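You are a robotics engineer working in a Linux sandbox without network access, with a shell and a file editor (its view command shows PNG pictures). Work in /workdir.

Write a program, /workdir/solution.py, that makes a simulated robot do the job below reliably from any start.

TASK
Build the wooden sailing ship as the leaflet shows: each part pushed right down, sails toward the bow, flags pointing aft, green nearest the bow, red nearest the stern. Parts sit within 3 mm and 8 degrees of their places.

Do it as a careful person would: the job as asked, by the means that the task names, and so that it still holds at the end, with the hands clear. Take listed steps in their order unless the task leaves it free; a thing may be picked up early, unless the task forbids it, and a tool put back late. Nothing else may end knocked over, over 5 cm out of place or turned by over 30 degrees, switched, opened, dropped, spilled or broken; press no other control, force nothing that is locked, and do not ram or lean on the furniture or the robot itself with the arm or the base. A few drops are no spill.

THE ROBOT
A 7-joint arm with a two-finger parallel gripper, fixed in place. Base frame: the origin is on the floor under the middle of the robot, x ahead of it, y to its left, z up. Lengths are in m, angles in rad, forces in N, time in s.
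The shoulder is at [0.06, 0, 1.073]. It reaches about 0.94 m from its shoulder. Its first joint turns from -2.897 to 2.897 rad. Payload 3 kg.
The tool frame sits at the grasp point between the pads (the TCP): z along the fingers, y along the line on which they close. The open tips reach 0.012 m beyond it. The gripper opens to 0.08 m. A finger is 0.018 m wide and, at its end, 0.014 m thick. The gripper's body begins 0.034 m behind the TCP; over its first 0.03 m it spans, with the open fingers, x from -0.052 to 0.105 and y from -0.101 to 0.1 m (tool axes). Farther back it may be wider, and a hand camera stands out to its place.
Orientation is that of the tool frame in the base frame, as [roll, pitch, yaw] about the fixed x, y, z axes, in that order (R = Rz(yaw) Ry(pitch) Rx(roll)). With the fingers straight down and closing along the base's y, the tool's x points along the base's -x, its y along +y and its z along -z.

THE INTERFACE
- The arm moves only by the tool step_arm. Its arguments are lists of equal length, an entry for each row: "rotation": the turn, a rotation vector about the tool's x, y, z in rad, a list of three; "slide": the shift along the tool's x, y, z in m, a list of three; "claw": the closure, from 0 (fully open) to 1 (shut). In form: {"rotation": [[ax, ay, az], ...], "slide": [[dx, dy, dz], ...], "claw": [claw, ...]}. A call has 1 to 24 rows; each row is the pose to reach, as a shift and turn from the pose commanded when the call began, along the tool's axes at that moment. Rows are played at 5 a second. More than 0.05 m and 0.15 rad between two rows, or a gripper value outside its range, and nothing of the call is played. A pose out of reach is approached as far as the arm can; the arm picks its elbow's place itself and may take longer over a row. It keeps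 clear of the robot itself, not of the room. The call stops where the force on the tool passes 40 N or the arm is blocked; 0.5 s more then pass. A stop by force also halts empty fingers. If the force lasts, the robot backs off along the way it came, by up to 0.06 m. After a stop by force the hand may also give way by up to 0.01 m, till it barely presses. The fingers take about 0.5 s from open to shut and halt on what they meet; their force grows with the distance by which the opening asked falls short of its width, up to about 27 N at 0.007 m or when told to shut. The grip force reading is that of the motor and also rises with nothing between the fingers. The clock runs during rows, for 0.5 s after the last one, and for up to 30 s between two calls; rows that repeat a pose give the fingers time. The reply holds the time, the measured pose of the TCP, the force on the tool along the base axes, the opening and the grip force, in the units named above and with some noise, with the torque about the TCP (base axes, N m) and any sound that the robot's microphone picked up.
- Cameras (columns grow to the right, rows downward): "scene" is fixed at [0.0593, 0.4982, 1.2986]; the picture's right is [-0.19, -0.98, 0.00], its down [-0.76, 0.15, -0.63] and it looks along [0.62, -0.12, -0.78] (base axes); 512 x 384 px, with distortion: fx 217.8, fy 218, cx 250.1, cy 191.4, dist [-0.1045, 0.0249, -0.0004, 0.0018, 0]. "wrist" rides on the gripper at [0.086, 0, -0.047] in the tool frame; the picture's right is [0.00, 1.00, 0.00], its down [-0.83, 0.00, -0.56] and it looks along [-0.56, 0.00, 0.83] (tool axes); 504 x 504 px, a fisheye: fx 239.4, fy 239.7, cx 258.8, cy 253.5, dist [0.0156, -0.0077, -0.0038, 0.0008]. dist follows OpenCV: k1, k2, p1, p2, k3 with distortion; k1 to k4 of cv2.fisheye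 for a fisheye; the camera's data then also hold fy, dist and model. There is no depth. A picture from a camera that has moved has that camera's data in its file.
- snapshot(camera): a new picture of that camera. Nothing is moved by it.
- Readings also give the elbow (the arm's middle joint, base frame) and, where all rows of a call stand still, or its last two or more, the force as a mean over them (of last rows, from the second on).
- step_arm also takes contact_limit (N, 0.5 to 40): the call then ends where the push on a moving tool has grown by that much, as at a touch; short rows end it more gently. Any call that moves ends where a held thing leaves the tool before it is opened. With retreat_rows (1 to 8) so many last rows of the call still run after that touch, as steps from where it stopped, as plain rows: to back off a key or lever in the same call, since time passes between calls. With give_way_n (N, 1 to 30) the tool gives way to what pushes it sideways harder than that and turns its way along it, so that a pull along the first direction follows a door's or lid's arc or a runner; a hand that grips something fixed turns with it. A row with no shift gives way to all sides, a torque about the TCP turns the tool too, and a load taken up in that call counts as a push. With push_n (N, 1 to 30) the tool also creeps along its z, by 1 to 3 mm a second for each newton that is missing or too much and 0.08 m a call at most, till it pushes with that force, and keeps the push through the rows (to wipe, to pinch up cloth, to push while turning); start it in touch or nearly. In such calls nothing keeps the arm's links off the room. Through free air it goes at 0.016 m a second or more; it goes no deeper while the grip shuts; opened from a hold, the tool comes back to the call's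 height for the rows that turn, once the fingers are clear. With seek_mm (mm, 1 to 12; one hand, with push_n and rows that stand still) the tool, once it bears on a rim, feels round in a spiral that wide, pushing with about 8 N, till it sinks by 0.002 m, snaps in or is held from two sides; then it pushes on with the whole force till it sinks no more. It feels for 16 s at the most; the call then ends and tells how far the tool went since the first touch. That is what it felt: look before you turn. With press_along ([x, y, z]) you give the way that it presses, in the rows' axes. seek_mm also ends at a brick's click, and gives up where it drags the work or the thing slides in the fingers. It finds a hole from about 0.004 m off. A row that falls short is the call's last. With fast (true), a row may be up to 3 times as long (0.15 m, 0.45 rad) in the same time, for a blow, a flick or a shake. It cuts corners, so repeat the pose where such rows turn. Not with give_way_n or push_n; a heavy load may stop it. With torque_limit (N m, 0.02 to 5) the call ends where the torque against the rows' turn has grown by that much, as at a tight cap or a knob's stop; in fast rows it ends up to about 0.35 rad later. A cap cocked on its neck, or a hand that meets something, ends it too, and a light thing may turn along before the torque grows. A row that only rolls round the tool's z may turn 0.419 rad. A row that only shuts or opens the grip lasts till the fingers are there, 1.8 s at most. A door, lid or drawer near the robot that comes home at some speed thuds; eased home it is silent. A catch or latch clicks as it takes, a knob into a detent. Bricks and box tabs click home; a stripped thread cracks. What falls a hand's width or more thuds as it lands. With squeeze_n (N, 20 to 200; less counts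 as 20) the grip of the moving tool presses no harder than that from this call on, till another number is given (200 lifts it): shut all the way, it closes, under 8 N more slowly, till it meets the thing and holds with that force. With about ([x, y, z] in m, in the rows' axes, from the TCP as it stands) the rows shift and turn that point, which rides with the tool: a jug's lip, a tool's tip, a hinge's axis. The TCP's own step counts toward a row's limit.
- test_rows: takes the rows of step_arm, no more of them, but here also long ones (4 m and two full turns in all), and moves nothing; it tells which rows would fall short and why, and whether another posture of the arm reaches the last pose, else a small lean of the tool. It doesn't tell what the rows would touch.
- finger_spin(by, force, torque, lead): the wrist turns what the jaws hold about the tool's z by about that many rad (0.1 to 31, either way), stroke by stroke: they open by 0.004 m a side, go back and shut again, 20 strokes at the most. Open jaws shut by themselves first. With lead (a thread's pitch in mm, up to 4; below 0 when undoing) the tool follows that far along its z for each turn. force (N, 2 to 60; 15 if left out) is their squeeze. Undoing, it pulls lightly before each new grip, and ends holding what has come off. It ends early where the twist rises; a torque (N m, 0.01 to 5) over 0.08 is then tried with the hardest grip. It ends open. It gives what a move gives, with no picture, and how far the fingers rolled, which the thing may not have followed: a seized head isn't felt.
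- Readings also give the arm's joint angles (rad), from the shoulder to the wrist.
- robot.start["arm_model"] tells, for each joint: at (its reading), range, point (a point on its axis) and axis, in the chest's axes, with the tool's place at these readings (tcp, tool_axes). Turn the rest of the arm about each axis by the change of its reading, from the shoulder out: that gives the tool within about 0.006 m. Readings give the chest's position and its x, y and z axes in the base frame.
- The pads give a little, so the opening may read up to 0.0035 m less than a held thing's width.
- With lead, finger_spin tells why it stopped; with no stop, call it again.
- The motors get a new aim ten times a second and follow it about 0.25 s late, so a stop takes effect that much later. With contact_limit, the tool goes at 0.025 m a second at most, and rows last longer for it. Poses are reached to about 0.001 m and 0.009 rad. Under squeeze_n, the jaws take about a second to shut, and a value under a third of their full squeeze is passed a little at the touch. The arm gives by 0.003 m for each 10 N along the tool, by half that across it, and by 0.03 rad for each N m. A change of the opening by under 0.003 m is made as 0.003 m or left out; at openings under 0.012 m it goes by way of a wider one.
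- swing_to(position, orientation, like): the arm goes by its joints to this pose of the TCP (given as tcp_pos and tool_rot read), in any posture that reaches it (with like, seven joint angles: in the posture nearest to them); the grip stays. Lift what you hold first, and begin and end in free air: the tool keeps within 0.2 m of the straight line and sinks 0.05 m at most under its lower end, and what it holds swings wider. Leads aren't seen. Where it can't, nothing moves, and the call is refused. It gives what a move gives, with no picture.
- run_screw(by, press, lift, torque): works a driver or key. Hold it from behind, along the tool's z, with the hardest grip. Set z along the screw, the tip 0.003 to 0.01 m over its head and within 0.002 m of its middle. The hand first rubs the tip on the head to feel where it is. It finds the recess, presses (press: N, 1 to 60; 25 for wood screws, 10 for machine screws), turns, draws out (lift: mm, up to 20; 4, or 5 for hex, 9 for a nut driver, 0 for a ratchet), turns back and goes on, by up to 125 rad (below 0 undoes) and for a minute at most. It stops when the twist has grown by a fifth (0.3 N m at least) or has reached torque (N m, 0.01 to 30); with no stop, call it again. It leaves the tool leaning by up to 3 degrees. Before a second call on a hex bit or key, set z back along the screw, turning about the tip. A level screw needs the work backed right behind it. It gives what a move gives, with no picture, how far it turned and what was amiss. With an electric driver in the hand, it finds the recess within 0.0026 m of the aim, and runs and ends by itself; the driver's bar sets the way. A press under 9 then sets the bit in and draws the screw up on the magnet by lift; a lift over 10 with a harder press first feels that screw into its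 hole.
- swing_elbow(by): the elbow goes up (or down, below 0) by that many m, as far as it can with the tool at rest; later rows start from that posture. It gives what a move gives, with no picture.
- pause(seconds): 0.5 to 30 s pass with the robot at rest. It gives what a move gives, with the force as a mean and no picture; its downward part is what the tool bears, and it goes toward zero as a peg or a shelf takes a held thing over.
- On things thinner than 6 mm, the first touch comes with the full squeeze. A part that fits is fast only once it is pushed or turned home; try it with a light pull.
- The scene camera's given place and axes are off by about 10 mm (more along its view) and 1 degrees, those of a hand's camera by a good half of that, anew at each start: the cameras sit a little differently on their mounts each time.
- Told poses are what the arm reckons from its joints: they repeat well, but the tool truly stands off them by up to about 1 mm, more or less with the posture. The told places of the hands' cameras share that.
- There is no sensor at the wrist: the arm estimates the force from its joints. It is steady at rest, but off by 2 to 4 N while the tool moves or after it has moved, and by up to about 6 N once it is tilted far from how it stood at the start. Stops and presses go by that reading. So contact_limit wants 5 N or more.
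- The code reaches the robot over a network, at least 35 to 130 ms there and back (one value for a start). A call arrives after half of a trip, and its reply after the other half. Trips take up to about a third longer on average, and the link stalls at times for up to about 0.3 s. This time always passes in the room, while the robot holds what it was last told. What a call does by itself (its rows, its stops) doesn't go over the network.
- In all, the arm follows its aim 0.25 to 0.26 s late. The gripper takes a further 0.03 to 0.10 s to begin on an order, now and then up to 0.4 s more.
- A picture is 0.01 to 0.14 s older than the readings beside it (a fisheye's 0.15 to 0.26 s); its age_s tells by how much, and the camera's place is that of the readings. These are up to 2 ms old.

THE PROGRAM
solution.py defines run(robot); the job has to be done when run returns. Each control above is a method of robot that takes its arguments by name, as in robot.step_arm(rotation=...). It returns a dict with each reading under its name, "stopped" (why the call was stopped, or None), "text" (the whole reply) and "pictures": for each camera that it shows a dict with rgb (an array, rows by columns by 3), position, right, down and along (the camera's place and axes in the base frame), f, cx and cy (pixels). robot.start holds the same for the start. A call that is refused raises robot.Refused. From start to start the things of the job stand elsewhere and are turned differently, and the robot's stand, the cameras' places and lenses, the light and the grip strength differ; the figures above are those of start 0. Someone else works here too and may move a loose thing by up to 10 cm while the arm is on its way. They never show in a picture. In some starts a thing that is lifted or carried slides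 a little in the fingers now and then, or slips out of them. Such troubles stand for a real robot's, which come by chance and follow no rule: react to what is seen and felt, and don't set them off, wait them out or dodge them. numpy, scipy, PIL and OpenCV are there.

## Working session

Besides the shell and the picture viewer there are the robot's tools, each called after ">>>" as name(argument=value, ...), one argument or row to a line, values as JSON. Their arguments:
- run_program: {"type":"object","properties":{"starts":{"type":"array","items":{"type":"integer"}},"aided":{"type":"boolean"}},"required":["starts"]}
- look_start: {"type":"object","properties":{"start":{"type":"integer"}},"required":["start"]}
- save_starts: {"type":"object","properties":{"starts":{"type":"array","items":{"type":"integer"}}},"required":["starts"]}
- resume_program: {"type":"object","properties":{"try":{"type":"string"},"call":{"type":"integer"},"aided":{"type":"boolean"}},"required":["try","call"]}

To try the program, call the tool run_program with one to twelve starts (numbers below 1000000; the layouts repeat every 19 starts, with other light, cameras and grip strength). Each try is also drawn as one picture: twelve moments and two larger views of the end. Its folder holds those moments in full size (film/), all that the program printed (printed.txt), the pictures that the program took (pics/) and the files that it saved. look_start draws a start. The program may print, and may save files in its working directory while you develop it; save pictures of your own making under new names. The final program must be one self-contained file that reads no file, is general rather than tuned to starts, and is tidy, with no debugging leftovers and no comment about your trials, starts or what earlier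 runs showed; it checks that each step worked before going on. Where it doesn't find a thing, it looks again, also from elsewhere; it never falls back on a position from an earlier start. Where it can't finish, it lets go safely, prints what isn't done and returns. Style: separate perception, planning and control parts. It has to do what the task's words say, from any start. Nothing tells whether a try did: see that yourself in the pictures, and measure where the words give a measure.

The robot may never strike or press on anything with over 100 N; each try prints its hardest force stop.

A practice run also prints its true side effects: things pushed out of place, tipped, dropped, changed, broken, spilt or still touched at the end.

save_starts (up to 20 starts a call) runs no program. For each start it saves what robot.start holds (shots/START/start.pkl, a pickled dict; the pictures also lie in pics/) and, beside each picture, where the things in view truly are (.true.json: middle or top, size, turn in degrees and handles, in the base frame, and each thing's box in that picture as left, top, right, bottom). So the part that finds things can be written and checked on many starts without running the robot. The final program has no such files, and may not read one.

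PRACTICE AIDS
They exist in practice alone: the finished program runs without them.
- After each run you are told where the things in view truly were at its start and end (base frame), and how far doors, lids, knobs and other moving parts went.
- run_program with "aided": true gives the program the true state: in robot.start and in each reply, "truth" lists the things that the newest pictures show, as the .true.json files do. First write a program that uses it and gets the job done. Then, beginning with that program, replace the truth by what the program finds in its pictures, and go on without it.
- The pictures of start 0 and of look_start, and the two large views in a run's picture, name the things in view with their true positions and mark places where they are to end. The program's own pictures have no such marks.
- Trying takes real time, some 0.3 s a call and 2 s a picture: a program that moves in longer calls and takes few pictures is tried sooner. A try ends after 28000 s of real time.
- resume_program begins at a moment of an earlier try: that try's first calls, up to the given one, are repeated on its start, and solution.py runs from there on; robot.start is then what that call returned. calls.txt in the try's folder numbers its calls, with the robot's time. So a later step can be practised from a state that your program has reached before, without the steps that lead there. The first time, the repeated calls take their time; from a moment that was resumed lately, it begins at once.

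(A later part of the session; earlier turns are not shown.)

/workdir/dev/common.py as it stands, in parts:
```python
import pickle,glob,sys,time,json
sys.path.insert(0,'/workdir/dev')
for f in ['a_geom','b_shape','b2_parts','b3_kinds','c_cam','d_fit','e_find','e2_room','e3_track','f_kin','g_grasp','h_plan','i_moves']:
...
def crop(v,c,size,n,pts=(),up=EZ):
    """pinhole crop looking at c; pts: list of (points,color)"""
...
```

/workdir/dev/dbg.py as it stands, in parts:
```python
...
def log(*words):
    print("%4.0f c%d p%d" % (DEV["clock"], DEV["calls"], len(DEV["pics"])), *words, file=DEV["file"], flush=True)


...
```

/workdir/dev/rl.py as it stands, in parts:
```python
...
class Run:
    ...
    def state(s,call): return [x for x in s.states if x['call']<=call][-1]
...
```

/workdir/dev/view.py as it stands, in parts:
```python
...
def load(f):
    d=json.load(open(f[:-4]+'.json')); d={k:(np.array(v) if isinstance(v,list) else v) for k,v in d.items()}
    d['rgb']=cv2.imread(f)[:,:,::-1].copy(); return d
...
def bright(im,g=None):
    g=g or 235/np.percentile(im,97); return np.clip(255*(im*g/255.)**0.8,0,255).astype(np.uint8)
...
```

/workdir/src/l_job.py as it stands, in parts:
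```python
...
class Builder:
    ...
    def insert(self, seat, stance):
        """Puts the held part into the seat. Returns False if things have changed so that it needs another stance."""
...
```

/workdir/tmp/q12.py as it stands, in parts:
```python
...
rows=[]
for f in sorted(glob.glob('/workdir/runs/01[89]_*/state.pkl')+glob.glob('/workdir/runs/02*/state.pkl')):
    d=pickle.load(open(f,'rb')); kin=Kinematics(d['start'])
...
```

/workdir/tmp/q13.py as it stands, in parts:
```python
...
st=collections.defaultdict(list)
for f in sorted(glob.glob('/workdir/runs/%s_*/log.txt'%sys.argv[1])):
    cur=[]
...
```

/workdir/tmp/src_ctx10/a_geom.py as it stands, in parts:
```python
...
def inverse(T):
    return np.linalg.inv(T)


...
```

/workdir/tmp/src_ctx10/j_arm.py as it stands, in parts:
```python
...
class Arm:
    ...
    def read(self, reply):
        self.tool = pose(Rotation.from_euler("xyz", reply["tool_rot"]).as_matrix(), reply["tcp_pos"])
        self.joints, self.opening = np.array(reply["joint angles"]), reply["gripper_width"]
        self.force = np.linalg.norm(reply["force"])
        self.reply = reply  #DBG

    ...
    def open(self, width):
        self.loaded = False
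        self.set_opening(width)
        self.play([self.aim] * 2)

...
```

```bash
cd /workdir; cat > tmp/s2.py <<'E'
import sys,re; sys.path.insert(0,'/workdir/dev')
from common import *
out=[]
for d in sorted(glob.glob('/workdir/runs/02[4678]_start*')):
    try: P=pickle.load(open(d+'/state.pkl','rb'))['pics']
    except Exception: continue
    L=open(d+'/log.txt').read().split('\n'); mv=''
    for i,l in enumerate(L):
        if 'MOVE' in l: mv=l
        m=re.match(r' *\d+ c(\d+) p(\d+) +pinch (\S+)',l)
        if m and 'again' in L[i-1] and int(m[2])<=len(P):
            p=int(m[2]); a,b=P[p-2],P[p-1]
            D=(b['tool'][:3,3]-a['tool'][:3,3])*1e3; loc=(inverse(a['tool'])@b['tool'])[:3,3]*1e3
            out.append((np.hypot(loc[0],loc[2]),d[-12:],p,D.round(1),loc.round(1),m[3],re.sub(r'.*MOVE ','',mv)[:50],re.sub('.*held','',L[i+1])[:75]))
out.sort(key=lambda x:-x[0]); print(len(out),np.percentile([o[0] for o in out],[50,75,90,95,99]).round(2))
for o in out[:22]: print('%.1f'%o[0],*o[1:])
E
OMP_NUM_THREADS=1 python tmp/s2.py
```

```text
821 [0.11 0.24 0.56 0.83 1.55]
5.3 027_start184 224 [1.7 2.2 6. ] [-0.3  4.  -5.2] 0.12 small sail a-43 r0@486,197 -> small sail at the st  915 c703 p225   pinch 0.20 open 4.8 3 [-0.2 0.9 -0.7|-0.5 0.7 3.4]
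4.9 024_start121 267 [1.7 1.  4.9] [-0.2 -1.9 -4.9] 0.23 small sail a-26 r0@574,205 -> small sail at the st 1136 c859 p268   SLID 0.16 0.67 [0.6 0.4 -1.1|-0.0 -8.9 0.1] T(-7 -7 -2) y-
4.7 027_start189 157 [-0.9  1.8  5.2] [-0.8  3.  -4.7] 0.38 large sail a-37 r0@27,710 -> large sail at the ste  640 c472 p158   pinch 0.58 open 5.0 3 [-0.3 2.6 1.8|25.1 1.0 -2.4]
3.6 028_start190 242 [0.4 0.6 3.6] [-1.4 -0.6 -3.4] 0.66 short mast@442,720 -> short mast at the bow direct  0.93 square [1.9 0.1 -0.1|-0.1 -0.1 0.0] T(3 -3 -3) y1 t0/0
2.4 028_start192 116 [ 0.8 -0.5  2.2] [ 0.6 -0.2 -2.3] 0.31 small sail a179 r0@664,156 -> None  7.7 w6 tilt 9  0.86 askew [0.6 1.5 -0.3|3.4 -2.2 0.7] T?
2.0 026_start164 180 [0.3 0.8 2. ] [ 0.   0.9 -2. ] 0.50 large sail a179 r0@305,495 -> large sail at the st  0.72 askew [-1.1 0.3 -0.3|3.0 3.2 0.2] T(0 -1 0) y1 t175/176
1.9 028_start192 95 [0.  0.1 1.9] [-0.3 -0.1 -1.9] 0.42 small sail a-179 r0@359,194 -> None  5.6 w6 tilt 9  0.77 askew [0.2 0.5 -1.3|2.6 -1.2 -1.5] T(-1 1 -0) y1 t177/178
1.7 026_start167 299 [ 0.1 -0.2  1.7] [-0.2  0.2 -1.7] 0.34 small sail a-179 r0@366,157 -> small sail in the m  0.77 askew [0.5 0.9 0.8|1.5 -2.4 0.5] T(1 2 1) y4 t177/177
1.6 026_start167 227 [0.4 0.2 1.6] [-0.1 -0.4 -1.6] 0.53 large sail a-179 r1@134,690 -> large sail at the s  0.79 askew [1.7 -0.1 -0.3|-2.9 -2.3 -0.7] T(-2 0 -0) y0 t177/177
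1.4 026_start156 280 [-0.3  0.1  1.4] [-0.5  0.2 -1.3] 0.74 green flag@230,509 -> green flag  8.1 w19 tilt 30  0.67 askew [0.8 -0.7 -0.1|-20.5 -0.7 -33.3] 
1.3 024_start126 566 [-0.2  0.3 -1.2] [-1.1 -0.   0.6] 0.07 large sail a179 r-1@307,541 -> large sail at the s  0.72 askew [0.0 0.3 0.1|1.0 0.6 7.5] T(-8 -3 3) y-8 t176/174
1.2 027_start185 308 [-0.1 -0.3  1.2] [-0.2 -0.3 -1.2] 0.76 yellow flag@361,544 -> yellow flag direct 2.8 w15   0.80 square [0.3 -0.5 -0.0|-0.0 0.1 0.0] T(1 0 -1) y0 t0/0
1.2 024_start116 529 [ 0.   0.3 -1.2] [-0.5 -0.   1.1] 0.42 small sail a-179 r0@547,270 -> small sail in the m  0.81 askew [1.2 -0.4 -0.7|-2.4 -0.4 0.6] T(1 1 2) y0 t173/179
1.2 024_start123 48 [-0.  -0.1  1.2] [ 0.1 -0.  -1.2] 0.72 lifeboat@266,335 -> lifeboat direct 0.2 w23 tilt 0  0.86 square [0.6 -0.1 -0.6|0.0 -0.4 0.0] T(0 1 -1) y0 t0/0
1.2 026_start169 204 [0.5 0.8 1.4] [ 0.3  1.2 -1.1] 0.22 large sail a-50 r0@455,321 -> large sail in the mi  857 c617 p205   SLID 0.43 0.77 [0.7 0.0 -1.8|-0.0 6.6 0.0] T(4 -6 8) y-8 t
1.1 024_start116 451 [-1.2  0.   0.2] [-0.8  0.4 -0.8] 0.28 small sail a-179 r0@197,488 -> small sail in the m  0.90 askew [-1.6 -1.0 -1.2|-2.4 0.8 0.4] T?
1.1 028_start192 77 [ 0.4 -0.5  1. ] [ 0.4  0.2 -1. ] 0.35 lifeboat@370,382 -> lifeboat  9.6 w48 tilt 13  0.95 askew [-0.3 1.6 -0.5|10.6 -4.4 -36.9] T(-9 -0 1) y0 t10/11
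1.1 026_start155 231 [ 1.1 -0.4 -0.2] [ 0.6 -0.4  0.9] 0.87 topmast@562,226 -> topmast at the stern direct 4.3  0.91 square [0.1 -0.1 0.0|-0.1 -0.2 -0.1] T(0 1 -0) y-180 t0/0
1.1 028_start203 122 [-0.   0.4  1. ] [-0.3 -0.3 -1.1] 0.66 helm a-105 r0@277,450 -> helm  9.7 w22 tilt 30  0.77 square [-1.6 0.4 2.0|5.3 1.4 7.9] T(0 -0 -0) y-174 t105/104
1.1 026_start154 270 [-0.9 -0.5 -0.2] [-0.8 -0.   0.6] 0.88 small sail a-43 r0@655,257 -> small sail at the st  0.75 square [-0.0 -0.6 -0.1|0.1 1.0 0.2] T?
1.0 024_start116 658 [-0.5 -0.4  0.8] [ 0.2 -0.1 -1. ] 0.19 small sail a-179 r0@216,437 -> small sail in the m  0.75 askew [2.2 -0.5 1.2|-1.9 2.3 -4.1] T(-4 0 5) y7 t164/175
1.0 027_start171 119 [ 0.1 -0.4  1. ] [-0.2 -0.4 -1. ] 0.26 cannon@716,-63 -> cannon to port  6.5 w41 tilt 15  0.62 askew [0.1 0.4 0.4|-0.8 1.5 -1.3] T(5 2 1) y-67 t7/2
```

```bash
cd /workdir; python dev/lg.py 28 190 795 860 | cut -c1-170;  python dev/lg.py 28 190 971 1302 | cut -c1-170 | grep -v sits
```

```text
== 028_start190 ['1302/478 checkpoint cpu 1244 mem 279/460'] bow, small sail in the middle, small sail at the stern, green flag, yellow flag, red flag 
795/286 audit short mast a90 r0@649,220 0.03 4 0.20
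795/286 sits cannon@678,432 0.45 3 [-0.2 0.1 0.1|-0.1 -0.1 0.5] T(2 -1 0) y0 t0/0
795/286 sits cannon@641,388 0.50 4 [0.3 -0.8 0.2|-1.4 -0.2 1.6] T(3 -0 0) y0 t0/0
795/286 found ['topmast a-179 r-82@728,137', 'short mast a-179 r-89@650,204'] lacking []
795/286 MOVE short mast a-179 r-89@650,204 -> short mast bow 12.7 w12 tilt 0
799/288 seen 0.61 [-0.4 -0.4 0.2|-0.4 -0.1 1.4] T(2 -1 1) y-0 t90/91
802/289 again 0.59 [-0.1 0 0.4|-0.1 0 1.9]
805/290 again 0.53 [0.1 0.1 0.3|-0.1 -0.1 3.0]
807/291 pinch 0.63 open 7.0 1 [-0.1 0.2 -0.5|-0.1 1.1 -5.0]
810/292 held 0.56 square [-0.1 0.5 -0.6|0 1.0 -5.0] T(2 -2 0) y-0 t91/92
822/295 laid short mast a-90 r-75@575,269 0.66 [-2.6 -0.1 0.3|-0.2 0 -14.9] T(3 -1 1) y-0 t90/90
822/295 MOVE short mast a-179 r-89@575,269 -> short mast bow direct 6.0 w8 tilt 45
826/297 seen 0.71 [-0.3 0.5 -0.4|0.2 0 -15.0] T(3 -2 1) y-0 t90/90
826/297 audit ss a-43 r0@392,360 0.28 2 0.26
829/298 again 0.73 [0 0.2 0.1|0.1 0 -15.0]
832/299 again 0.70 [0 0 -0.1|0.1 0 -14.9]
834/300 pinch 0.74 open 7.3 1 [0.1 -0.4 -0.4|0.1 1.3 -0.1]
837/301 held 0.96 square [0.7 -0.3 0.6|0.4 1.3 -0.4] T(2 -2 2) y0 t93/91
841/303 base 0.64 [0.1 -0.4 0.2|0 -0.1 0] held 0.89 T(0 -3 1) y-2 t2/0
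844/304 base 0.64 [0 -0.2 0|0 -0.1 -0.1] held 0.87 T(1 -3 1) y-2 t2/0
848/304 press 6 short 13.7 [-0.2 0.3] [-0.4 0.3] [ 1.1 -0.9] [ 1.3 -0.9] [-2.5, -0.9, 1.5]
849/304 press 14 short 13.6 [ 0.9 -0. ] [-2.4, -1.5, 3.4]
852/305 base 0.63 [0.1 -0.7 0.4|0 0 0] held 0.86 T(-1 -3 1) y-1 t4/0
856/305 press 6 short 13.2 [ 0.7 -1.7] [0.1 0.1] [-0.3 0.2] [ 0.1 -0.4] [-0.4, -0.7, 1.0]
857/305 press 14 short 13.1 [0.4 0.3] [-1.3, -1.2, 1.6]
860/306 SLID 0.38 0.84 [-0.6 0.3 -0.2|-0.1 2.6 0.1] T(0 -4 1) y-0 t5/3
860/306 base 0.64 [0 0 0|-0.1 -0.1 -0.1] held 0.84 T(0 -4 1) y-0 t5/3
== 028_start190 ['1302/478 checkpoint cpu 1244 mem 279/460'] bow, small sail in the middle, small sail at the stern, green flag, yellow flag, red flag 
971/323 TROUBLE the part does not go in
974/324 SLID 0.59 0.87 [0.5 0.1 -1.3|0 0.6 0.1] T(2 -1 2) y-0 t88/86
974/324 audit ss a-43 r0@392,360 0.29 1 0.22
984/326 laid short mast a-82 r-87@555,297 0.72 [1.8 1.1 -2.6|0.3 0.8 -2.7] T(2 -2 1) y-0 t90/90
984/326 MOVE short mast a0 r-89@555,297 -> short mast bow direct 4.3 w8 tilt 45
988/328 seen 0.70 [-0.2 -0.1 -0.3|0.9 0.2 -6.3] T(2 -2 0) y0 t90/89
988/328 hull 0.80 False [-1.4 1.5 0|0 0 -0.3]
988/328 audit ss a-43 r0@392,360 0.29 2 0.26
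991/329 again 0.70 [-0.3 0 0.2|0.1 0 -1.7]
994/330 again 0.65 [0 -0.5 -0.3|-0.3 0 -1.8]
996/331 pinch 0.93 open 7.3 1 [0 -0.1 -0.1|0.3 0 0.1]
999/332 held 0.95 square [1.0 0.1 -0.3|0.1 0.3 -0.1] T(2 -2 0) y-0 t90/89
1004/334 base 0.66 [0 -0.3 0.4|0 0 0] held 0.83 T(1 -2 -0) y-1 t1/0
1007/335 base 0.63 [0 -0.5 0.6|0 -0.1 0] held 0.78 T(1 -3 -0) y-2 t1/0
1011/335 press 6 short -0.9 [ 0.9 -0.1] [-0.1 0.2] [ 0.8 -0.1] [1.2 0.6] [-1.6, -0.3, 0]
1012/335 press 14 short -0.8 [0. 0.1] [-0.9, 0.1, 1.7]
1020/337 SEATED short mast bow
1020/337 search [0.54193868 0.67604533 0.74650007]
1032/343 found ['long mast a-89 r0@541,676', 'short mast a-91 r0@621,616'] lacking []
1032/343 search [0.62090472 0.61582829 0.74661875]
1086/370 audit ss a-43 r0@392,360 0.31 4 0.27
1086/370 found [] lacking ['short mast', 'long mast']
1128/391 audit ss a-43 r0@392,360 0.30 4 0.26
1128/391 found [] lacking ['short mast', 'long mast']
1128/391 search [0.62104853 0.61559558 0.74699462]
1140/397 found ['long mast a-89 r0@541,676', 'short mast a-179 r-88@621,615'] lacking []
1140/397 search [0.54131901 0.67615547 0.74716792]
1194/424 audit ss a-43 r0@392,360 0.31 4 0.26
1194/424 found [] lacking ['short mast', 'long mast']
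1236/445 audit ss a-43 r0@392,360 0.30 4 0.27
1236/445 found [] lacking ['short mast', 'long mast']
1236/445 search [0.62065737 0.61544452 0.74709689]
1248/451 found ['long mast a-88 r0@541,676', 'short mast a-179 r-88@621,615'] lacking []
1248/451 search [0.54082535 0.6759217 0.74740082]
1302/478 audit ss a-43 r0@392,360 0.32 4 0.27
1302/478 found [] lacking ['short mast', 'long mast']
```

```bash
cd /workdir; for s in 194 203; do echo == $s; grep -E "MOVE.*mast|DROP.*mast|laid.*mast|found.*mast|TROUBLE|miss|TOUCH|STOP|BLOCKED|UNSEAT|SEATED.*mast|seen 0.[012]" runs/028_start$s/log.txt | cut -c1-140 | awk '/DROP.*mast/{f=1} f' | head -70; done
```

```text
== 194
 289 c179 p73 DROP topmast [370.1 412.1 913.9|39.8 169.2 14.0]
 291 c181 p73 TROUBLE dropped for practice
 305 c193 p79 found ['topmast@384,427'] lacking []
 721 c446 p164 TROUBLE dropped for practice
1004 c650 p237 MOVE short mast@179,720 -> short mast at the bow direct 0.2 w8 tilt 0
1026 c666 p243 DROP short mast [302.0 599.8 989.2|-151.5 83.9 -2.0]
1028 c668 p243 TROUBLE dropped for practice
1040 c680 p249 found ['short mast a0 r89@262,421', 'green flag a-13 r89@223,486'] lacking []
1075 c692 p255 MOVE short mast@152,761 -> short mast at the bow direct 0.6 w8 tilt 18
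1117 c727 p266   SEATED short mast at the bow
1117 c727 p266 MOVE long mast@125,803 -> long mast in the middle direct 0.3 w8 tilt 9
1137 c743 p272 DROP long mast [265.5 649.2 991.8|163.9 51.2 32.0]
1140 c745 p272 TROUBLE dropped for practice
1154 c758 p278 found ['long mast a0 r-89@260,690'] lacking []
1154 c758 p278 MOVE short mast a0 r89@262,421 -> short mast at the stern  15.2 w27 tilt 15
1232 c787 p287   laid short mast a91 r75@265,420 0.50 [-0.5 1.8 -2.0|0.4 -0.2 -15.0] T?
1232 c787 p287 MOVE short mast a-179 r89@265,420 -> short mast at the stern  11.9 w8 tilt 0
1296 c814 p296   laid short mast a90 r14@278,422 0.68 [-3.4 1.3 -0.3|0.2 -0.1 -75.0] T?
1355 c843 p305 MOVE short mast a90 r0@278,422 -> short mast at the stern direct 4.7 w8 tilt 45
1408 c878 p316   SEATED short mast at the stern
1450 c890 p322 found ['long mast a0 r-89@260,690'] lacking []
1536 c931 p337 found [] lacking ['long mast']
1619 c970 p352 found [] lacking ['long mast']
1619 c970 p352 found [] lacking ['long mast']
1668 c986 p360 found [] lacking ['long mast']
1668 c986 p360 found [] lacking ['long mast']
1742 c1026 p375 found [] lacking ['long mast']
1742 c1026 p375 found [] lacking ['long mast']
1792 c1042 p383 found [] lacking ['long mast']
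1792 c1042 p383 found [] lacking ['long mast']
1886 c1084 p398 found [] lacking ['long mast']
1886 c1084 p398 found [] lacking ['long mast']
1959 c1126 p419 found [] lacking ['long mast']
== 203
 766 c571 p205 DROP short mast [337.6 557.2 909.7|153.9 -82.5 -9.4]
 768 c573 p205 TROUBLE dropped for practice
 780 c585 p211 found ['short mast a179 r89@284,352'] lacking []
 780 c585 p211 MOVE long mast@153,712 -> long mast in the middle direct 0.6 w8 tilt 0
 807 c601 p217 DROP long mast [277.0 623.6 946.2|148.4 -76.9 -14.3]
 809 c603 p217 TROUBLE dropped for practice
 820 c615 p223 found ['long mast a-179 r89@310,658'] lacking []
 820 c615 p223 MOVE short mast@181,671 -> short mast at the bow direct 0.2 w8 tilt 0
 860 c650 p234   SEATED short mast at the bow
 895 c669 p240 TROUBLE dropped for practice
 987 c718 p262 found ['short mast a-89 r0@299,385'] lacking ['yellow flag', 'red flag']
1040 c744 p271 MOVE short mast a-89 r0@299,385 -> short mast at the stern  11.0 w8 tilt 0
1112 c771 p280   laid short mast a-103 r-14@378,310 0.38 [16.7 2.0 2.5|-5.7 -12.7 15.7] T?
1125 c783 p286 found ['short mast a0 r-89@379,309', 'red flag a73 r7@514,374'] lacking []
1125 c783 p286 MOVE short mast a0 r-89@379,309 -> short mast at the stern direct 4.3 w8 tilt 45
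1181 c809 p295   laid short mast a86 r-62@373,304 0.73 [-0.4 1.1 -1.1|1.3 -1.1 27.2] T?
1181 c809 p295 MOVE short mast a0 r-88@373,304 -> short mast at the stern direct 3.9 w8 tilt 35
1191 c818 p298 BLOCKED [0.8 -0.0 -3.3|0.5 0.3 -0.1] [ 0.562  0.607  0.466  2.218 -1.004  1.03  -0.265] [-0.7, 0.8, 10.6]
1192 c819 p298 TROUBLE the hand met something
1192 c819 p298 MOVE short mast a0 r-89@373,305 -> short mast at the stern direct 6.3 w8 tilt 45
1249 c846 p307   laid short mast a89 r-74@369,286 0.72 [3.6 0.2 -1.8|0.0 -0.4 15.0] T?
1249 c846 p307 MOVE short mast a0 r-89@369,286 -> short mast at the stern direct 4.3 w8 tilt 45
1295 c872 p316   laid short mast a32 r-87@367,282 0.71 [-1.3 1.5 -1.7|2.4 -0.2 1.6] T?
1295 c872 p316 MOVE short mast a0 r-87@367,282 -> short mast at the stern direct 3.6 w8 tilt 43
1299 c876 p318 MOVE short mast a0 r-88@367,282 -> short mast at the stern direct 4.3 w8 tilt 44
1336 c900 p327 BLOCKED [-1.2 0.5 -5.8|0.1 -0.3 -0.4] [-0.082  0.763  0.625  1.578  0.312  1.183 -2.049] [3.3, -4.0, 11.6]
1338 c901 p327 TROUBLE the hand met something
1373 c923 p334   laid short mast@374,305 0.66 [0.4 -0.4 -0.9|0.1 -0.1 -0.7] T?
1373 c923 p334 MOVE short mast@374,305 -> short mast at the stern direct 0.6 w8 tilt 0
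1411 c958 p345   SEATED short mast at the stern
1411 c958 p345 MOVE long mast a-179 r89@310,658 -> long mast in the middle  12.2 w8 tilt 9
1485 c986 p354   laid long mast a-92 r84@288,436 0.73 [-3.2 0.9 -1.8|0.2 -0.3 5.1] T(-1 -1 -0) y-180 t90/90
1485 c986 p354 MOVE long mast a179 r89@288,436 -> long mast in the middle direct 4.2 w8 tilt 45
1579 c1072 p370 TROUBLE the part does not go in
1600 c1085 p373   laid long mast a-75 r86@269,427 0.74 [-1.6 0.3 -2.5|-0.9 -0.0 3.4] T(-2 -1 -1) y180 t90/89
1600 c1085 p373 MOVE long mast a0 r89@269,427 -> long mast in the middle direct 6.1 w8 tilt 44
1702 c1179 p392 TROUBLE the part does not go in
1730 c1194 p396   laid long mast a-89 r75@266,428 0.77 [-3.1 0.3 -0.6|-0.1 -0.2 15.0] T(-1 -1 0) y180 t90/90
1730 c1194 p396 MOVE long mast a0 r89@266,428 -> long mast in the middle direct 8.2 w8 tilt 45
1855 c1288 p415   laid long mast@275,446 0.05 [0.5 -0.2 -0.4|-0.1 -0.3 14.1] T?
1871 c1301 p421 found ['long mast a179 r89@321,472'] lacking []
1871 c1301 p421 MOVE long mast a179 r89@321,472 -> long mast in the middle  20.9 w8 tilt 15
1950 c1330 p430   laid long mast a-78 r87@286,434 0.76 [-2.4 0.1 0.5|-0.4 0.3 2.0] T(-1 -1 -0) y-0 t90/90
1950 c1330 p430 MOVE long mast a0 r89@286,434 -> long mast in the middle direct 8.1 w8 tilt 45
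2054 c1417 p446 TROUBLE the part does not go in
2078 c1431 p449   laid long mast@267,443 0.02 [1.5 -4.6 0.4|0.0 0.1 -5.0] T?
2093 c1444 p455 found ['long mast a0 r89@222,478'] lacking []
2093 c1444 p455 MOVE long mast a0 r89@222,478 -> long mast in the middle  25.1 w23 tilt 15
2144 c1460 p463 MOVE long mast a0 r89@222,477 -> long mast in the middle  25.2 w23 tilt 15
2214 c1487 p472   laid long mast a89 r75@283,437 0.56 [3.6 -0.1 -0.6|0.1 -0.8 -14.9] T(0 -1 1) y180 t90/90
2214 c1487 p472 MOVE long mast a0 r89@283,437 -> long mast in the middle direct 10.1 w8 tilt 45
2334 c1580 p491   laid long mast@276,446 0.03 [0.0 0.4 -0.2|-0.0 0.0 -4.8] T?
```

```bash
cd /workdir; cat src/d_fit.py; python dev/lg.py 28 203 986 1060 | cut -c1-150
```

```text
# =============================================================================
# Perception: fitting shapes to the edges in pictures
# =============================================================================

def visible_edges(view, body, others):
    """Points and tangents, in the body's frame, of the edges that the view should show."""
    shape, eye = body.shape, view.camera[:3, 3]
    own_eye = apply(inverse(body.pose), eye)
    rays = unit(own_eye - shape.edge_points)
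    left, right = np.sum(shape.edge_left * rays, 1), np.sum(shape.edge_right * rays, 1)
    keep = np.flatnonzero(((left > 0) != (right > 0)) | (shape.edge_sharp & (np.minimum(left, right) > 0.25)))
    outward = unit(shape.edge_left[keep] + shape.edge_right[keep])
    lifted = shape.edge_points[keep] + 0.3 * MM * rays[keep] + 0.02 * MM * outward
    keep = keep[~shape.hides(own_eye, lifted, -0.05 * MM)]
    keep = keep[view.shows(apply(body.pose, shape.edge_points[keep]))]
    for other in others:
        if other is not body and len(keep):
            keep = keep[~other.hides(eye, apply(body.pose, shape.edge_points[keep]), 0.5 * MM)]
    return shape.edge_points[keep], shape.edge_tangents[keep]


class EdgeMatch:
    """Model edge points in one view, each with the picture's edges that lie across it within reach pixels."""

    def __init__(self, view, body, others, reach, edges=visible_edges):
        self.view, self.body = view, body
        self.points, self.tangents = edges(view, body, others)
        start = view.project(apply(body.pose, self.points))
        along = view.project(apply(body.pose, self.points + MM * self.tangents)) - start
        lengths = np.linalg.norm(along, axis=1)
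        along = unit(along)
        self.across = along[:, ::-1] * (1, -1)
        self.origin = np.sum(start * self.across, 1)
        steps = np.arange(-reach - 1.0, reach + 1.1, 0.5)
        line = start[:, None] + steps[:, None] * self.across[:, None]
        profile = sum(sample(view.smooth, line + k * along[:, None]) for k in (-0.9, 0, 0.9)) / 3
        slope = np.linalg.norm(profile[:, 2:] - profile[:, :-2], axis=2)
        shade = np.linalg.norm(profile[:, 2:] + profile[:, :-2], axis=2).mean(1, keepdims=True) / 2
        before, here, after = slope[:, :-2], slope[:, 1:-1], slope[:, 2:]
        peak = (here > before) & (here >= after)
        self.places = steps[2:-2] + 0.25 * np.where(peak, (after - before) / (2 * here - before - after + 1e-6), 0)
        contrast = here / (0.06 * shade + 3.0)
        self.strength = peak * contrast ** 4 / (1 + contrast ** 4) * contrast ** 0.3
        self.weight = np.minimum(lengths * body.shape.spacing / MM / 3, 1)

    def terms(self, tolerance):
        """World points, pixels per metre of their motion, offsets to the matched edges, and weights."""
        world = apply(self.body.pose, self.points)
        pixels = self.view.project(world[:, None] + 0.1 * MM * np.eye(4)[:, 1:])
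        across = np.sum(pixels * self.across[:, None], 2)
        offsets = self.places + (self.origin - across[:, 0])[:, None]
        merit = self.strength / (1 + (offsets / tolerance) ** 2) ** 2
        best = np.arange(len(world)), merit.argmax(1)
        return world, (across[:, 1:] - across[:, :1]) / (0.1 * MM), offsets[best], np.minimum(merit[best], 1) * self.weight

    def support(self):
        """How much of the model's outline the picture confirms, and how much was in view."""
        return self.terms(1.2)[3].sum(), self.weight.sum()


def twist_jacobian(world, gradient, pivot):
    return np.concatenate([gradient, np.cross(world - pivot, gradient)], 1)


def fit(body, views, others, reaches, spread, frame=None, edges=visible_edges):
    """Moves the body onto its edges in the views and returns the share of its outline that is confirmed.

    spread tells how far the pose may be off: three shifts and three turns in the frame, by default at the body's middle.
    """
    first, frame = body.pose, pose(None, body.middle) if frame is None else frame
    basis = np.kron(np.eye(2), frame[:3, :3])
    stiffness = basis @ np.diag(1 / np.square(spread)) @ basis.T
    drift = np.zeros(6)
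    for reach in reaches:
        matches = [EdgeMatch(view, body, others, reach, edges) for view in views]
        for tolerance in (reach, 0.7 * reach, 0.5 * reach):
            world, gradient, offset, weight = (np.concatenate(x) for x in zip(*[m.terms(tolerance) for m in matches]))
            J = twist_jacobian(world, gradient, frame[:3, 3] + drift[:3])
            drift += np.linalg.solve((J.T * weight) @ J + stiffness, (J.T * weight) @ offset - stiffness @ drift)
            body.pose = nudged(first, drift, frame[:3, 3])
    confirmed, seen = np.sum([m.support() for m in matches], 0)
    return confirmed / (seen + 3)


def calibrate(hull, views, others=()):
    """Finds how the camera truly sits on the hand, from views of the hull that differ in turn and tilt."""
    damping = np.diag(1 / np.square([0.02] * 3 + [0.05] * 3 + [0.01] * 3 + [0.02] * 3))
    standing = np.diag(1 / np.square([np.inf, np.inf, 0.1 * MM, 0.01 * DEG, 0.01 * DEG] + [np.inf] * 7))
    for reach in (9, 7, 5, 4, 3, 2, 2):
        matches = [EdgeMatch(view, hull, others, reach) for view in views]
        for tolerance in (reach, 0.7 * reach, 0.5 * reach):
            amiss = np.r_[0, 0, hull.pose[2, 3] - BENCH_Z, np.cross(EZ, hull.pose[:3, 2]), np.zeros(6)]
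            normal, rhs = damping + standing, -standing @ amiss
            for match in matches:
                world, gradient, offset, weight = match.terms(tolerance)
                camera = match.view.camera
                by_mount = -twist_jacobian(apply(inverse(camera), world), gradient @ camera[:3, :3], 0)
                J = np.concatenate([twist_jacobian(world, gradient, hull.pose[:3, 3]), by_mount], 1)
                normal += (J.T * weight) @ J
                rhs += (J.T * weight) @ offset
            step = np.linalg.solve(normal, rhs)
            hull.pose = nudged(hull.pose, step[:6])
            View.mount_error = View.mount_error @ pose(turn(step[9:]), step[6:9])
    confirmed, seen = np.sum([m.support() for m in matches], 0)
    return confirmed / seen


== 028_start203 ['1580/491 checkpoint cpu 757 mem 299/401'] bow, small sail in the middle, small sail at the stern, green flag, yellow flag, red flag 
986/354 laid long mast a-92 r84@288,436 0.73 [-3.2 0.9 -1.8|0.2 -0.3 5.1] T(-1 -1 -0) y-180 t90/90
986/354 MOVE long mast a179 r89@288,436 -> long mast middle direct 4.2 w8 tilt 45
990/356 seen 0.79 [0.4 -1.3 -1.0|-0.9 0 0.3] T(-2 -1 0) y-180 t90/89
993/357 again 0.75 [0 -0.3 -0.1|-0.2 0 0.9]
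996/358 again 0.75 [-0.1 0.1 0|0.2 0 4.2]
998/359 pinch 0.97 open 7.1 1 [-0.5 0.6 0.6|0.2 0 -0.1]
1001/360 held 0.98 square [-1.5 0.3 0.2|0.2 0.3 -0.2] T(-1 -1 -0) y180 t90/89
1006/362 base 0.86 [-0.4 1.1 2.3|0 0 0.2] held 0.91 T(-2 -1 1) y-179 t1/0
1009/363 base 0.78 [-0.7 1.3 2.5|-0.1 0 0.2] held 0.89 T(-1 -2 0) y-179 t0/0
1013/363 press 6 short 12.1 [-1.6 0.1] [-0.5 0.1] [-0.5 0.2] [-0.3 0.2] [1.7, -0.3, 3.2]
1014/363 press 14 short 12.1 [-0.4 0. ] [1.6, -0.5, 4.2]
1017/364 base 0.75 [-1.0 1.1 2.3|0 0 0.2] held 0.90 T(-2 -1 0) y-179 t1/0
1021/364 press 6 short 12.4 [-1. 0.4] [-0.7 0.4] [-1. 0.4] [ 0.2 -0.1] [1.5, -1.8, 4.0]
1022/364 press 14 short 12.5 [0.1 0.1] [2.4, -0.4, 4.2]
1025/365 base 0.74 [-0.6 0.9 2.1|0 0.1 0.2] held 0.83 T(-2 -2 1) y-179 t2/0
1029/365 press 6 short 12.6 [-0.2 0. ] [-0.1 0.2] [-0.1 0.1] [-0.3 0.3] [0.7, -1.1, 2.8]
1030/365 press 14 short 12.7 [-0.1 -0.6] [1.4, -1.9, 5.8]
1033/366 base 0.74 [-0.7 1.0 2.1|0 0 0.2] held 0.81 T(-3 -3 0) y-179 t3/0
1037/366 press 6 short 12.7 [-1.3 0.1] [ 0. -0.] [-0.1 -0.1] [ 0. -0.1] [1.1, -0.7, 3.6]
1038/366 press 14 short 12.7 [-0. 0.1] [1.2, -1.2, 4.3]
1041/367 base 0.74 [-0.7 1.0 2.1|0 0 0.2] held 0.81 T(-3 -3 1) y-179 t3/0
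1045/367 press 6 short 12.6 [-0.4 0.3] [0.1 0.3] [0.2 0.2] [0.1 0.1] [0.8, -1.6, 3.2]
1046/367 press 14 short 12.7 [ 0.2 -0.5] [1.5, -0.3, 4.0]
1049/368 base 0.74 [-0.7 1.0 2.1|0 0 0.2] held 0.80 T(-4 -4 -0) y-179 t4/0
1053/368 press 6 short 12.9 [-0.4 0.5] [0.3 0.1] [ 0.6 -0.1] [0.5 0.1] [1.3, -0.6, 3.5]
1054/368 press 14 short 12.9 [0.4 0.5] [1.8, -1.6, 1.9]
1057/369 SLID 0.49 0.78 [-0.1 0.2 0.1|-0.1 0.7 0.1] T(-4 -3 1) y-180 t4/1
1057/369 base 0.74 [-0.7 1.0 2.1|0 0 0.2] held 0.78 T(-4 -3 1) y-180 t4/1
```

```bash
cd /workdir; cat > tmp/s3.py <<'E'
import sys; sys.path.insert(0,'/workdir/dev')
from rl import *
rows=[]
for st,ps in ((190,(299,300,301,304,305)),(203,(358,359,360,363,364))):
    r=Run(28,st); ims=[]
    for p in ps:
        v=r.v(p); ims.append(vw.bright(v.rgb[100:460,110:410]))
    rows.append(np.hstack(ims))
cv2.imwrite('tmp/a.png',np.vstack(rows)[...,::-1])
E
OMP_NUM_THREADS=1 python tmp/s3.py
```

```text
(no output)
```

View /workdir/tmp/a.png

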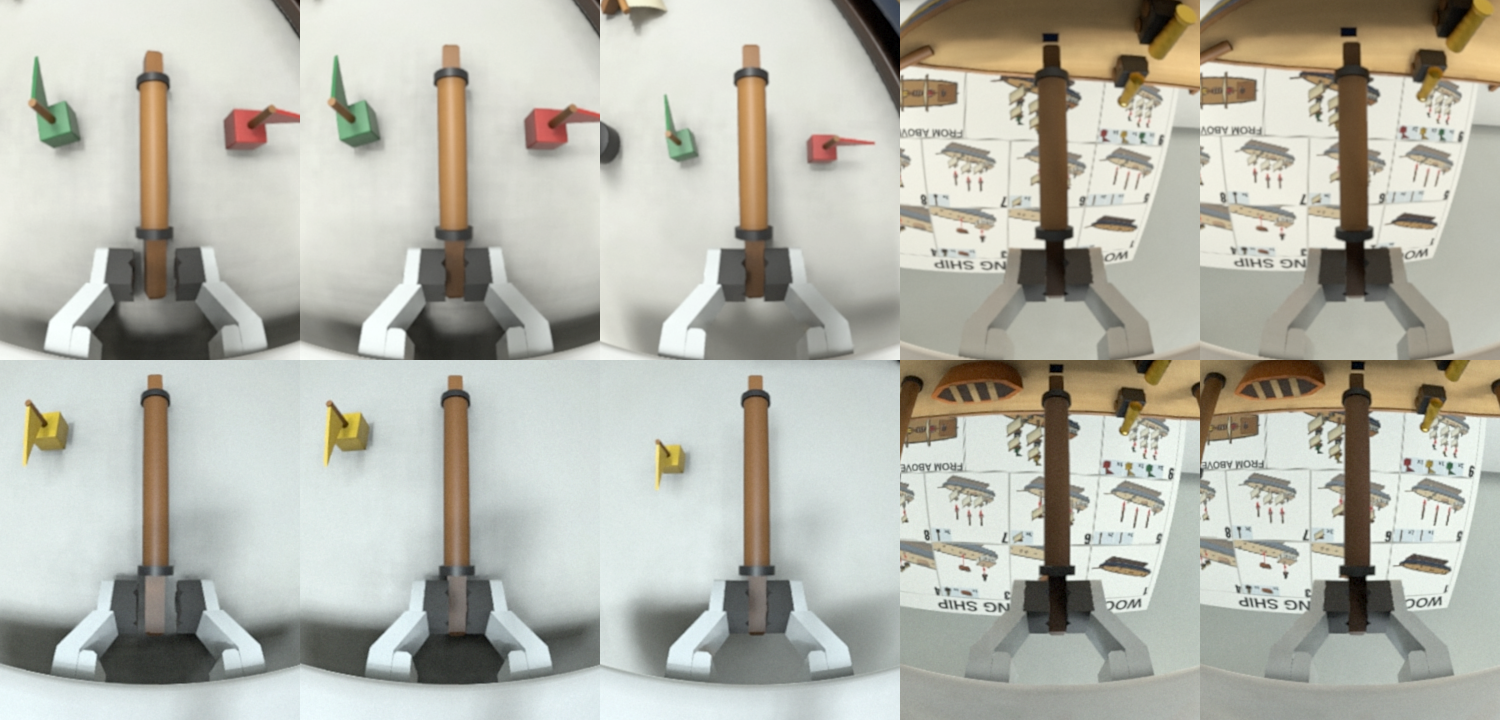

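```bash
cd /workdir; for s in 192 193 206; do echo == $s; grep -E "MOVE|DROP|laid|found|TROUBLE|miss|TOUCH|STOP|BLOCKED|UNSEAT|seen 0.[012]" runs/028_start$s/log.txt | cut -c6-130 | head -48; done; sed -n '/def leaflet_shape/,/^$/p;/def mast_shape/,/^$/p;/def topmast_shape/,/^$/p;/def boat_shape/,/^$/p;/^PALM/,/^$/p' src/b2_parts.py
```

```text
== 192
c66 p32 found 23 lacking []
c66 p32 MOVE cabin@191,432 -> cabin direct 0.1 w58 tilt 0
c102 p43 MOVE helm@514,606 -> helm direct 3.7 w16 tilt 0
c117 p49 DROP helm [513.8 606.4 798.1|0.7 180.0 -0.6]
c119 p49 TROUBLE dropped for practice
c132 p55 found ['helm@514,607'] lacking []
c132 p55 MOVE helm@514,607 -> helm direct 3.7 w16 tilt 0
c201 p72 MOVE lifeboat@370,382 -> lifeboat  9.6 w48 tilt 13
c218 p78 DROP lifeboat [381.7 397.8 849.6|-159.7 0.1 3.0]
c220 p78 TROUBLE dropped for practice
c232 p84 found ['lifeboat a179 r-8@328,466'] lacking []
c244 p90 found ['lifeboat a179 r-8@326,465'] lacking []
c244 p90 MOVE small sail a-179 r0@359,194 -> None  5.6 w6 tilt 9
c288 p105   laid small sail a-43 r0@212,469 0.68 [4.5 0.2 -3.3|0.5 0.0 0.6] T(-2 -0 1) y0 t43/43
c300 p111 found [] lacking ['lifeboat']
c300 p111 MOVE small sail a179 r0@664,156 -> None  7.7 w6 tilt 9
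c344 p126   laid small sail a-38 r-1@110,498 0.43 [-3.7 -2.3 -10.7|6.6 4.5 9.5] T?
c356 p132 found ['small sail a-42 r0@101,491'] lacking ['lifeboat']
c368 p138 found [] lacking ['lifeboat']
c368 p138 MOVE small sail a-42 r0@101,491 -> None  7.6 w18 tilt 25
c397 p147   laid small sail a-43 r0@360,367 0.63 [3.2 -1.1 -2.2|-0.1 -0.1 -0.1] T?
c410 p153 found [] lacking ['lifeboat']
c452 p174 found ['lifeboat a-1 r-73@83,878'] lacking []
c494 p195 found ['lifeboat a179 r-9@328,466'] lacking []
c506 p201 found ['lifeboat a179 r-8@328,466'] lacking []
c548 p222 found [] lacking ['lifeboat']
== 193
c66 p32 found 23 lacking []
c66 p32 MOVE cabin@467,342 -> cabin direct 0.2 w60 tilt 0
c118 p45 MOVE helm@439,36 -> helm direct 1.0 w16 tilt 0
c134 p51 DROP helm [506.1 73.7 819.2|-88.4 131.8 -6.1]
c136 p51 TROUBLE dropped for practice
c148 p57 found ['helm a0 r80@465,99'] lacking []
c148 p57 MOVE helm a0 r80@465,99 -> helm  8.1 w16 tilt 17
c177 p66   laid helm@462,202 0.57 [-0.6 -0.4 0.2|0.0 -0.1 -0.9] T(-1 1 0) y-179 t0/0
c177 p66 MOVE helm@462,202 -> helm direct 0.9 w16 tilt 0
c214 p77 MOVE large sail@506,433 -> None  16.8 w18 tilt 0
c241 p86   laid large sail a-64 r-16@742,-47 0.12 [16.6 -5.3 -17.1|-2.2 -15.1 18.2] T?
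c253 p92 found ['large sail a-50 r0@737,-50'] lacking []
c253 p92 MOVE short mast@629,441 -> None  18.5 w14 tilt 30
c270 p98 DROP short mast [632.3 380.8 967.0|-11.9 150.7 12.6]
c272 p98 TROUBLE dropped for practice
c284 p104 found ['mast rack@582,479', 'short mast a0 r-89@560,546', 'short mast a89 r0@618,403', 'long mast a89 r0@548,569'] 
c284 p104 found ['lifeboat a178 r40@702,233'] lacking []
c320 p122 found [] lacking ['lifeboat']
c320 p122 found [] lacking ['lifeboat']
c320 p122 MOVE small sail a-42 r0@425,-225 -> None  4.9 w18 tilt 11
c350 p131   laid small sail a-42 r0@515,20 0.76 [1.1 -0.1 -0.1|0.5 0.0 0.5] T?
c362 p137 found [] lacking ['lifeboat']
c362 p137 MOVE large sail a-50 r0@737,-50 -> None  5.6 w18 tilt 6
c392 p146   laid large sail a-50 r0@716,491 0.80 [0.9 0.2 -0.2|-0.2 -0.1 -0.2] T?
c404 p152 found [] lacking ['lifeboat']
c404 p152 found [] lacking ['lifeboat']
c404 p152 MOVE large sail a-43 r5@449,526 -> None  8.2 w18 tilt 18
c434 p161   laid large sail a-50 r0@756,-127 0.60 [4.3 -0.3 -3.9|0.3 -0.1 0.2] T(-2 -1 -0) y0 t51/51
c446 p167 found [] lacking ['lifeboat']
c446 p167 MOVE small sail a-43 r0@449,-66 -> None  8.3 w18 tilt 20
c474 p176   laid small sail a-42 r0@619,-206 0.72 [3.6 -0.6 -2.4|0.2 0.0 0.1] T(-0 2 1) y1 t43/43
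c486 p182 found [] lacking ['lifeboat']
c486 p182 MOVE large sail a-50 r0@469,601 -> None  11.2 w18 tilt 12
c516 p191   laid large sail a-50 r0@566,-260 0.75 [1.7 -1.8 -0.9|-1.6 -0.0 -1.4] T(1 -2 -0) y0 t51/51
c529 p197 found [] lacking ['lifeboat']
c571 p218 found ['lifeboat a79 r-88@451,-544'] lacking []
c571 p218 MOVE lifeboat a79 r-88@451,-544 -> lifeboat  14.9 w17 tilt 15
c617 p241 found ['lifeboat a-27 r64@686,-528'] lacking []
c617 p241 MOVE lifeboat a-27 r64@686,-528 -> lifeboat  15.7 w23 tilt 13
c622 p243   seen 0.21 [6.2 3.0 0.7|26.3 -12.2 -10.7] T?
c634 p249 found ['lifeboat a0 r51@689,-689'] lacking []
== 206
c63 p31 found 23 lacking []
c63 p31 MOVE cabin@474,690 -> cabin direct 2.1 w60 tilt 9
c80 p37 STOP stopped in row 7: the held thing left the tool; the commanded pose is now the measured one [460.5 650.0 873.8|15
c80 p37 TROUBLE the part slipped out of the fingers
c92 p43 found ['cabin@427,673'] lacking []
c92 p43 MOVE cabin@427,673 -> cabin direct 2.3 w60 tilt 18
c130 p54 MOVE lifeboat@429,351 -> lifeboat direct 0.7 w23 tilt 9
c146 p60 DROP lifeboat [492.9 378.4 844.0|129.3 -86.1 10.8]
c148 p60 TROUBLE dropped for practice
c160 p66 found ['lifeboat a-179 r-8@495,351'] lacking []
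c160 p66 MOVE helm@461,244 -> helm direct 1.9 w16 tilt 18
c176 p72 DROP helm [550.2 343.2 849.4|-57.4 154.8 -12.5]
c178 p72 TROUBLE dropped for practice
c190 p78 found ['helm@539,291'] lacking []
c190 p78 MOVE topmast@494,306 -> None  7.0 w8 tilt 0
c206 p84 DROP topmast [516.5 326.2 905.2|71.1 -159.5 -18.8]
c208 p84 TROUBLE dropped for practice
c220 p90 found ['topmast a-98 r0@468,268'] lacking []
c220 p90 MOVE helm@539,291 -> helm  6.3 w5 tilt 30
c248 p99   laid helm@417,352 0.73 [-2.3 0.1 0.5|-0.0 0.0 -4.3] T(1 -1 -0) y1 t0/0
c248 p99 MOVE helm@417,352 -> helm direct 0.9 w16 tilt 0
c285 p110 MOVE lifeboat a-179 r-8@495,351 -> lifeboat  20.7 w39 tilt 45
c313 p119   laid lifeboat@396,345 0.65 [-1.6 -0.8 0.0|-0.0 0.0 -5.2] T(0 -2 -1) y-2 t0/0
c313 p119 MOVE lifeboat@396,345 -> lifeboat direct 0.2 w23 tilt 0
c329 p125 STOP stopped in row 5: the held thing left the tool; the commanded pose is now the measured one [478.3 403.0 845.8|
c329 p125 TROUBLE the part slipped out of the fingers
c341 p131 found ['lifeboat a0 r-79@438,377'] lacking []
c341 p131 MOVE lifeboat a0 r-79@438,377 -> lifeboat  12.2 w48 tilt 30
c345 p133 MOVE lifeboat a-2 r-84@438,377 -> lifeboat  14.4 w21 tilt 0
c349 p135 MOVE lifeboat a-6 r-77@438,378 -> lifeboat  12.7 w48 tilt 30
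c353 p137 MOVE lifeboat a-7 r-83@438,377 -> lifeboat  14.4 w22 tilt 0
c357 p139 MOVE lifeboat a-6 r-78@438,378 -> lifeboat  12.7 w48 tilt 30
c361 p141 MOVE lifeboat a-8 r-83@438,378 -> lifeboat  14.4 w21 tilt 0
c365 p143 MOVE lifeboat a-8 r-78@438,377 -> lifeboat  12.6 w48 tilt 30
c369 p145 MOVE lifeboat a-8 r-82@437,378 -> lifeboat  14.3 w22 tilt 0
c373 p147 MOVE lifeboat a-6 r-78@438,377 -> lifeboat  12.5 w48 tilt 30
c400 p156   laid lifeboat a-8 r-76@418,350 0.58 [0.7 -3.1 2.5|-3.5 -0.9 -1.8] T(2 -1 -2) y-179 t79/76
c400 p156 MOVE lifeboat a-8 r-76@418,350 -> lifeboat  15.3 w26 tilt 0
c427 p165   laid lifeboat a-4 r-78@418,350 0.67 [0.5 -2.5 2.4|-6.0 -0.9 -0.6] T(1 -1 -1) y-179 t79/79
c427 p165 MOVE lifeboat a-4 r-78@418,350 -> lifeboat  14.3 w48 tilt 30
c455 p174   laid lifeboat a-3 r-77@417,351 0.66 [1.9 -2.3 0.4|-5.0 -1.1 -0.4] T(1 -0 -0) y-180 t79/78
c455 p174 MOVE lifeboat a-3 r-77@417,351 -> lifeboat  17.3 w25 tilt 0
c483 p183   laid lifeboat a-3 r-79@419,350 0.67 [1.1 -3.5 2.6|-6.1 -1.3 -0.4] T(1 -0 -2) y180 t79/79
c483 p183 MOVE lifeboat a-3 r-79@419,350 -> lifeboat  16.3 w48 tilt 30
c487 p185 MOVE lifeboat a-1 r-84@419,350 -> lifeboat  18.3 w21 tilt 0
c497 p190 MOVE lifeboat a-6 r-78@419,351 -> lifeboat  16.3 w48 tilt 30
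c526 p199   laid lifeboat a-4 r-78@418,350 0.65 [0.4 -2.9 1.2|-5.3 0.6 -1.1] T(1 -0 -1) y-179 t79/78
c526 p199 MOVE lifeboat a-4 r-78@418,350 -> lifeboat  19.3 w25 tilt 0
def boat_shape():
    rim = np.array(mirrored([(-29.3, 0), (-20.7, 8.5), (-9, 11.3), (9, 11.3), (20.7, 8.5), (29.3, 0)], 17))
    well = rim * (0.84, 0.72, 1)
    thwarts = [box((x - 2.1, x + 2.1), 15.4, (17, 17.4), PINE, mark=True) for x in (-11, 0, 11)]
    return Shape([Solid([rim * (0.8, 0.58, 0), rim - 1.5 * EZ, rim * (0.98, 0.95, 1)], TEAK),
                  Solid([well - 0.05 * EZ, well + 0.05 * EZ], GREY, mark=True, outlined=False), *thwarts])

def mast_shape(length):
    collar = length - 26
    return Shape([peg(0, 0, (5.7, 8, 8), (0, 2, 14.5), TEAK), rod((0, 0, 14.5), (0, 0, 17), 7.6, DARK),
                  rod((0, 0, 17), (0, 0, collar - 4), 5.9, TEAK), rod((0, 0, collar - 4), (0, 0, collar), 7.6, DARK),
                  stud(0, 0, collar, length)])

def topmast_shape():
    return Shape([rod((0, 0, 0), (0, 0, 17.9), 13.6, DARK, sides=16), rod((0, 0, 17.9), (0, 0, 58), 5.4, TEAK),
                  rod((0, 0, 58), (0, 0, 62), 7.4, DARK), stud(0, 0, 62, 87)])

def leaflet_shape():
    """The leaflet with its stand; its origin is the middle of its foot, and it leans back along y."""
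    return Shape([Solid([rectangle(-225, 225, -4, 180, 0), rectangle(-225, 225, 156, 180, 298)], GREY)], 10 * MM)

PALM = palm_shape()
PALM_FRONT = Shape(PALM.solids[:1], 20 * MM)
```

```bash
cd /workdir; cat > tmp/s4.py <<'E'
import sys; sys.path.insert(0,'/workdir/dev')
from rl import *
ims=[]
for st,p,c in ((190,395,(.58,.645,.75)),(194,320,(.26,.69,.75))):
    r=Run(28,st)
    for q in (p-2,p+1): ims.append(crop(r.v(q),np.array(c),0.3,400))
cv2.imwrite('tmp/a.png',np.hstack(ims)[...,::-1])
E
OMP_NUM_THREADS=1 python tmp/s4.py
```

```text
(no output)
```

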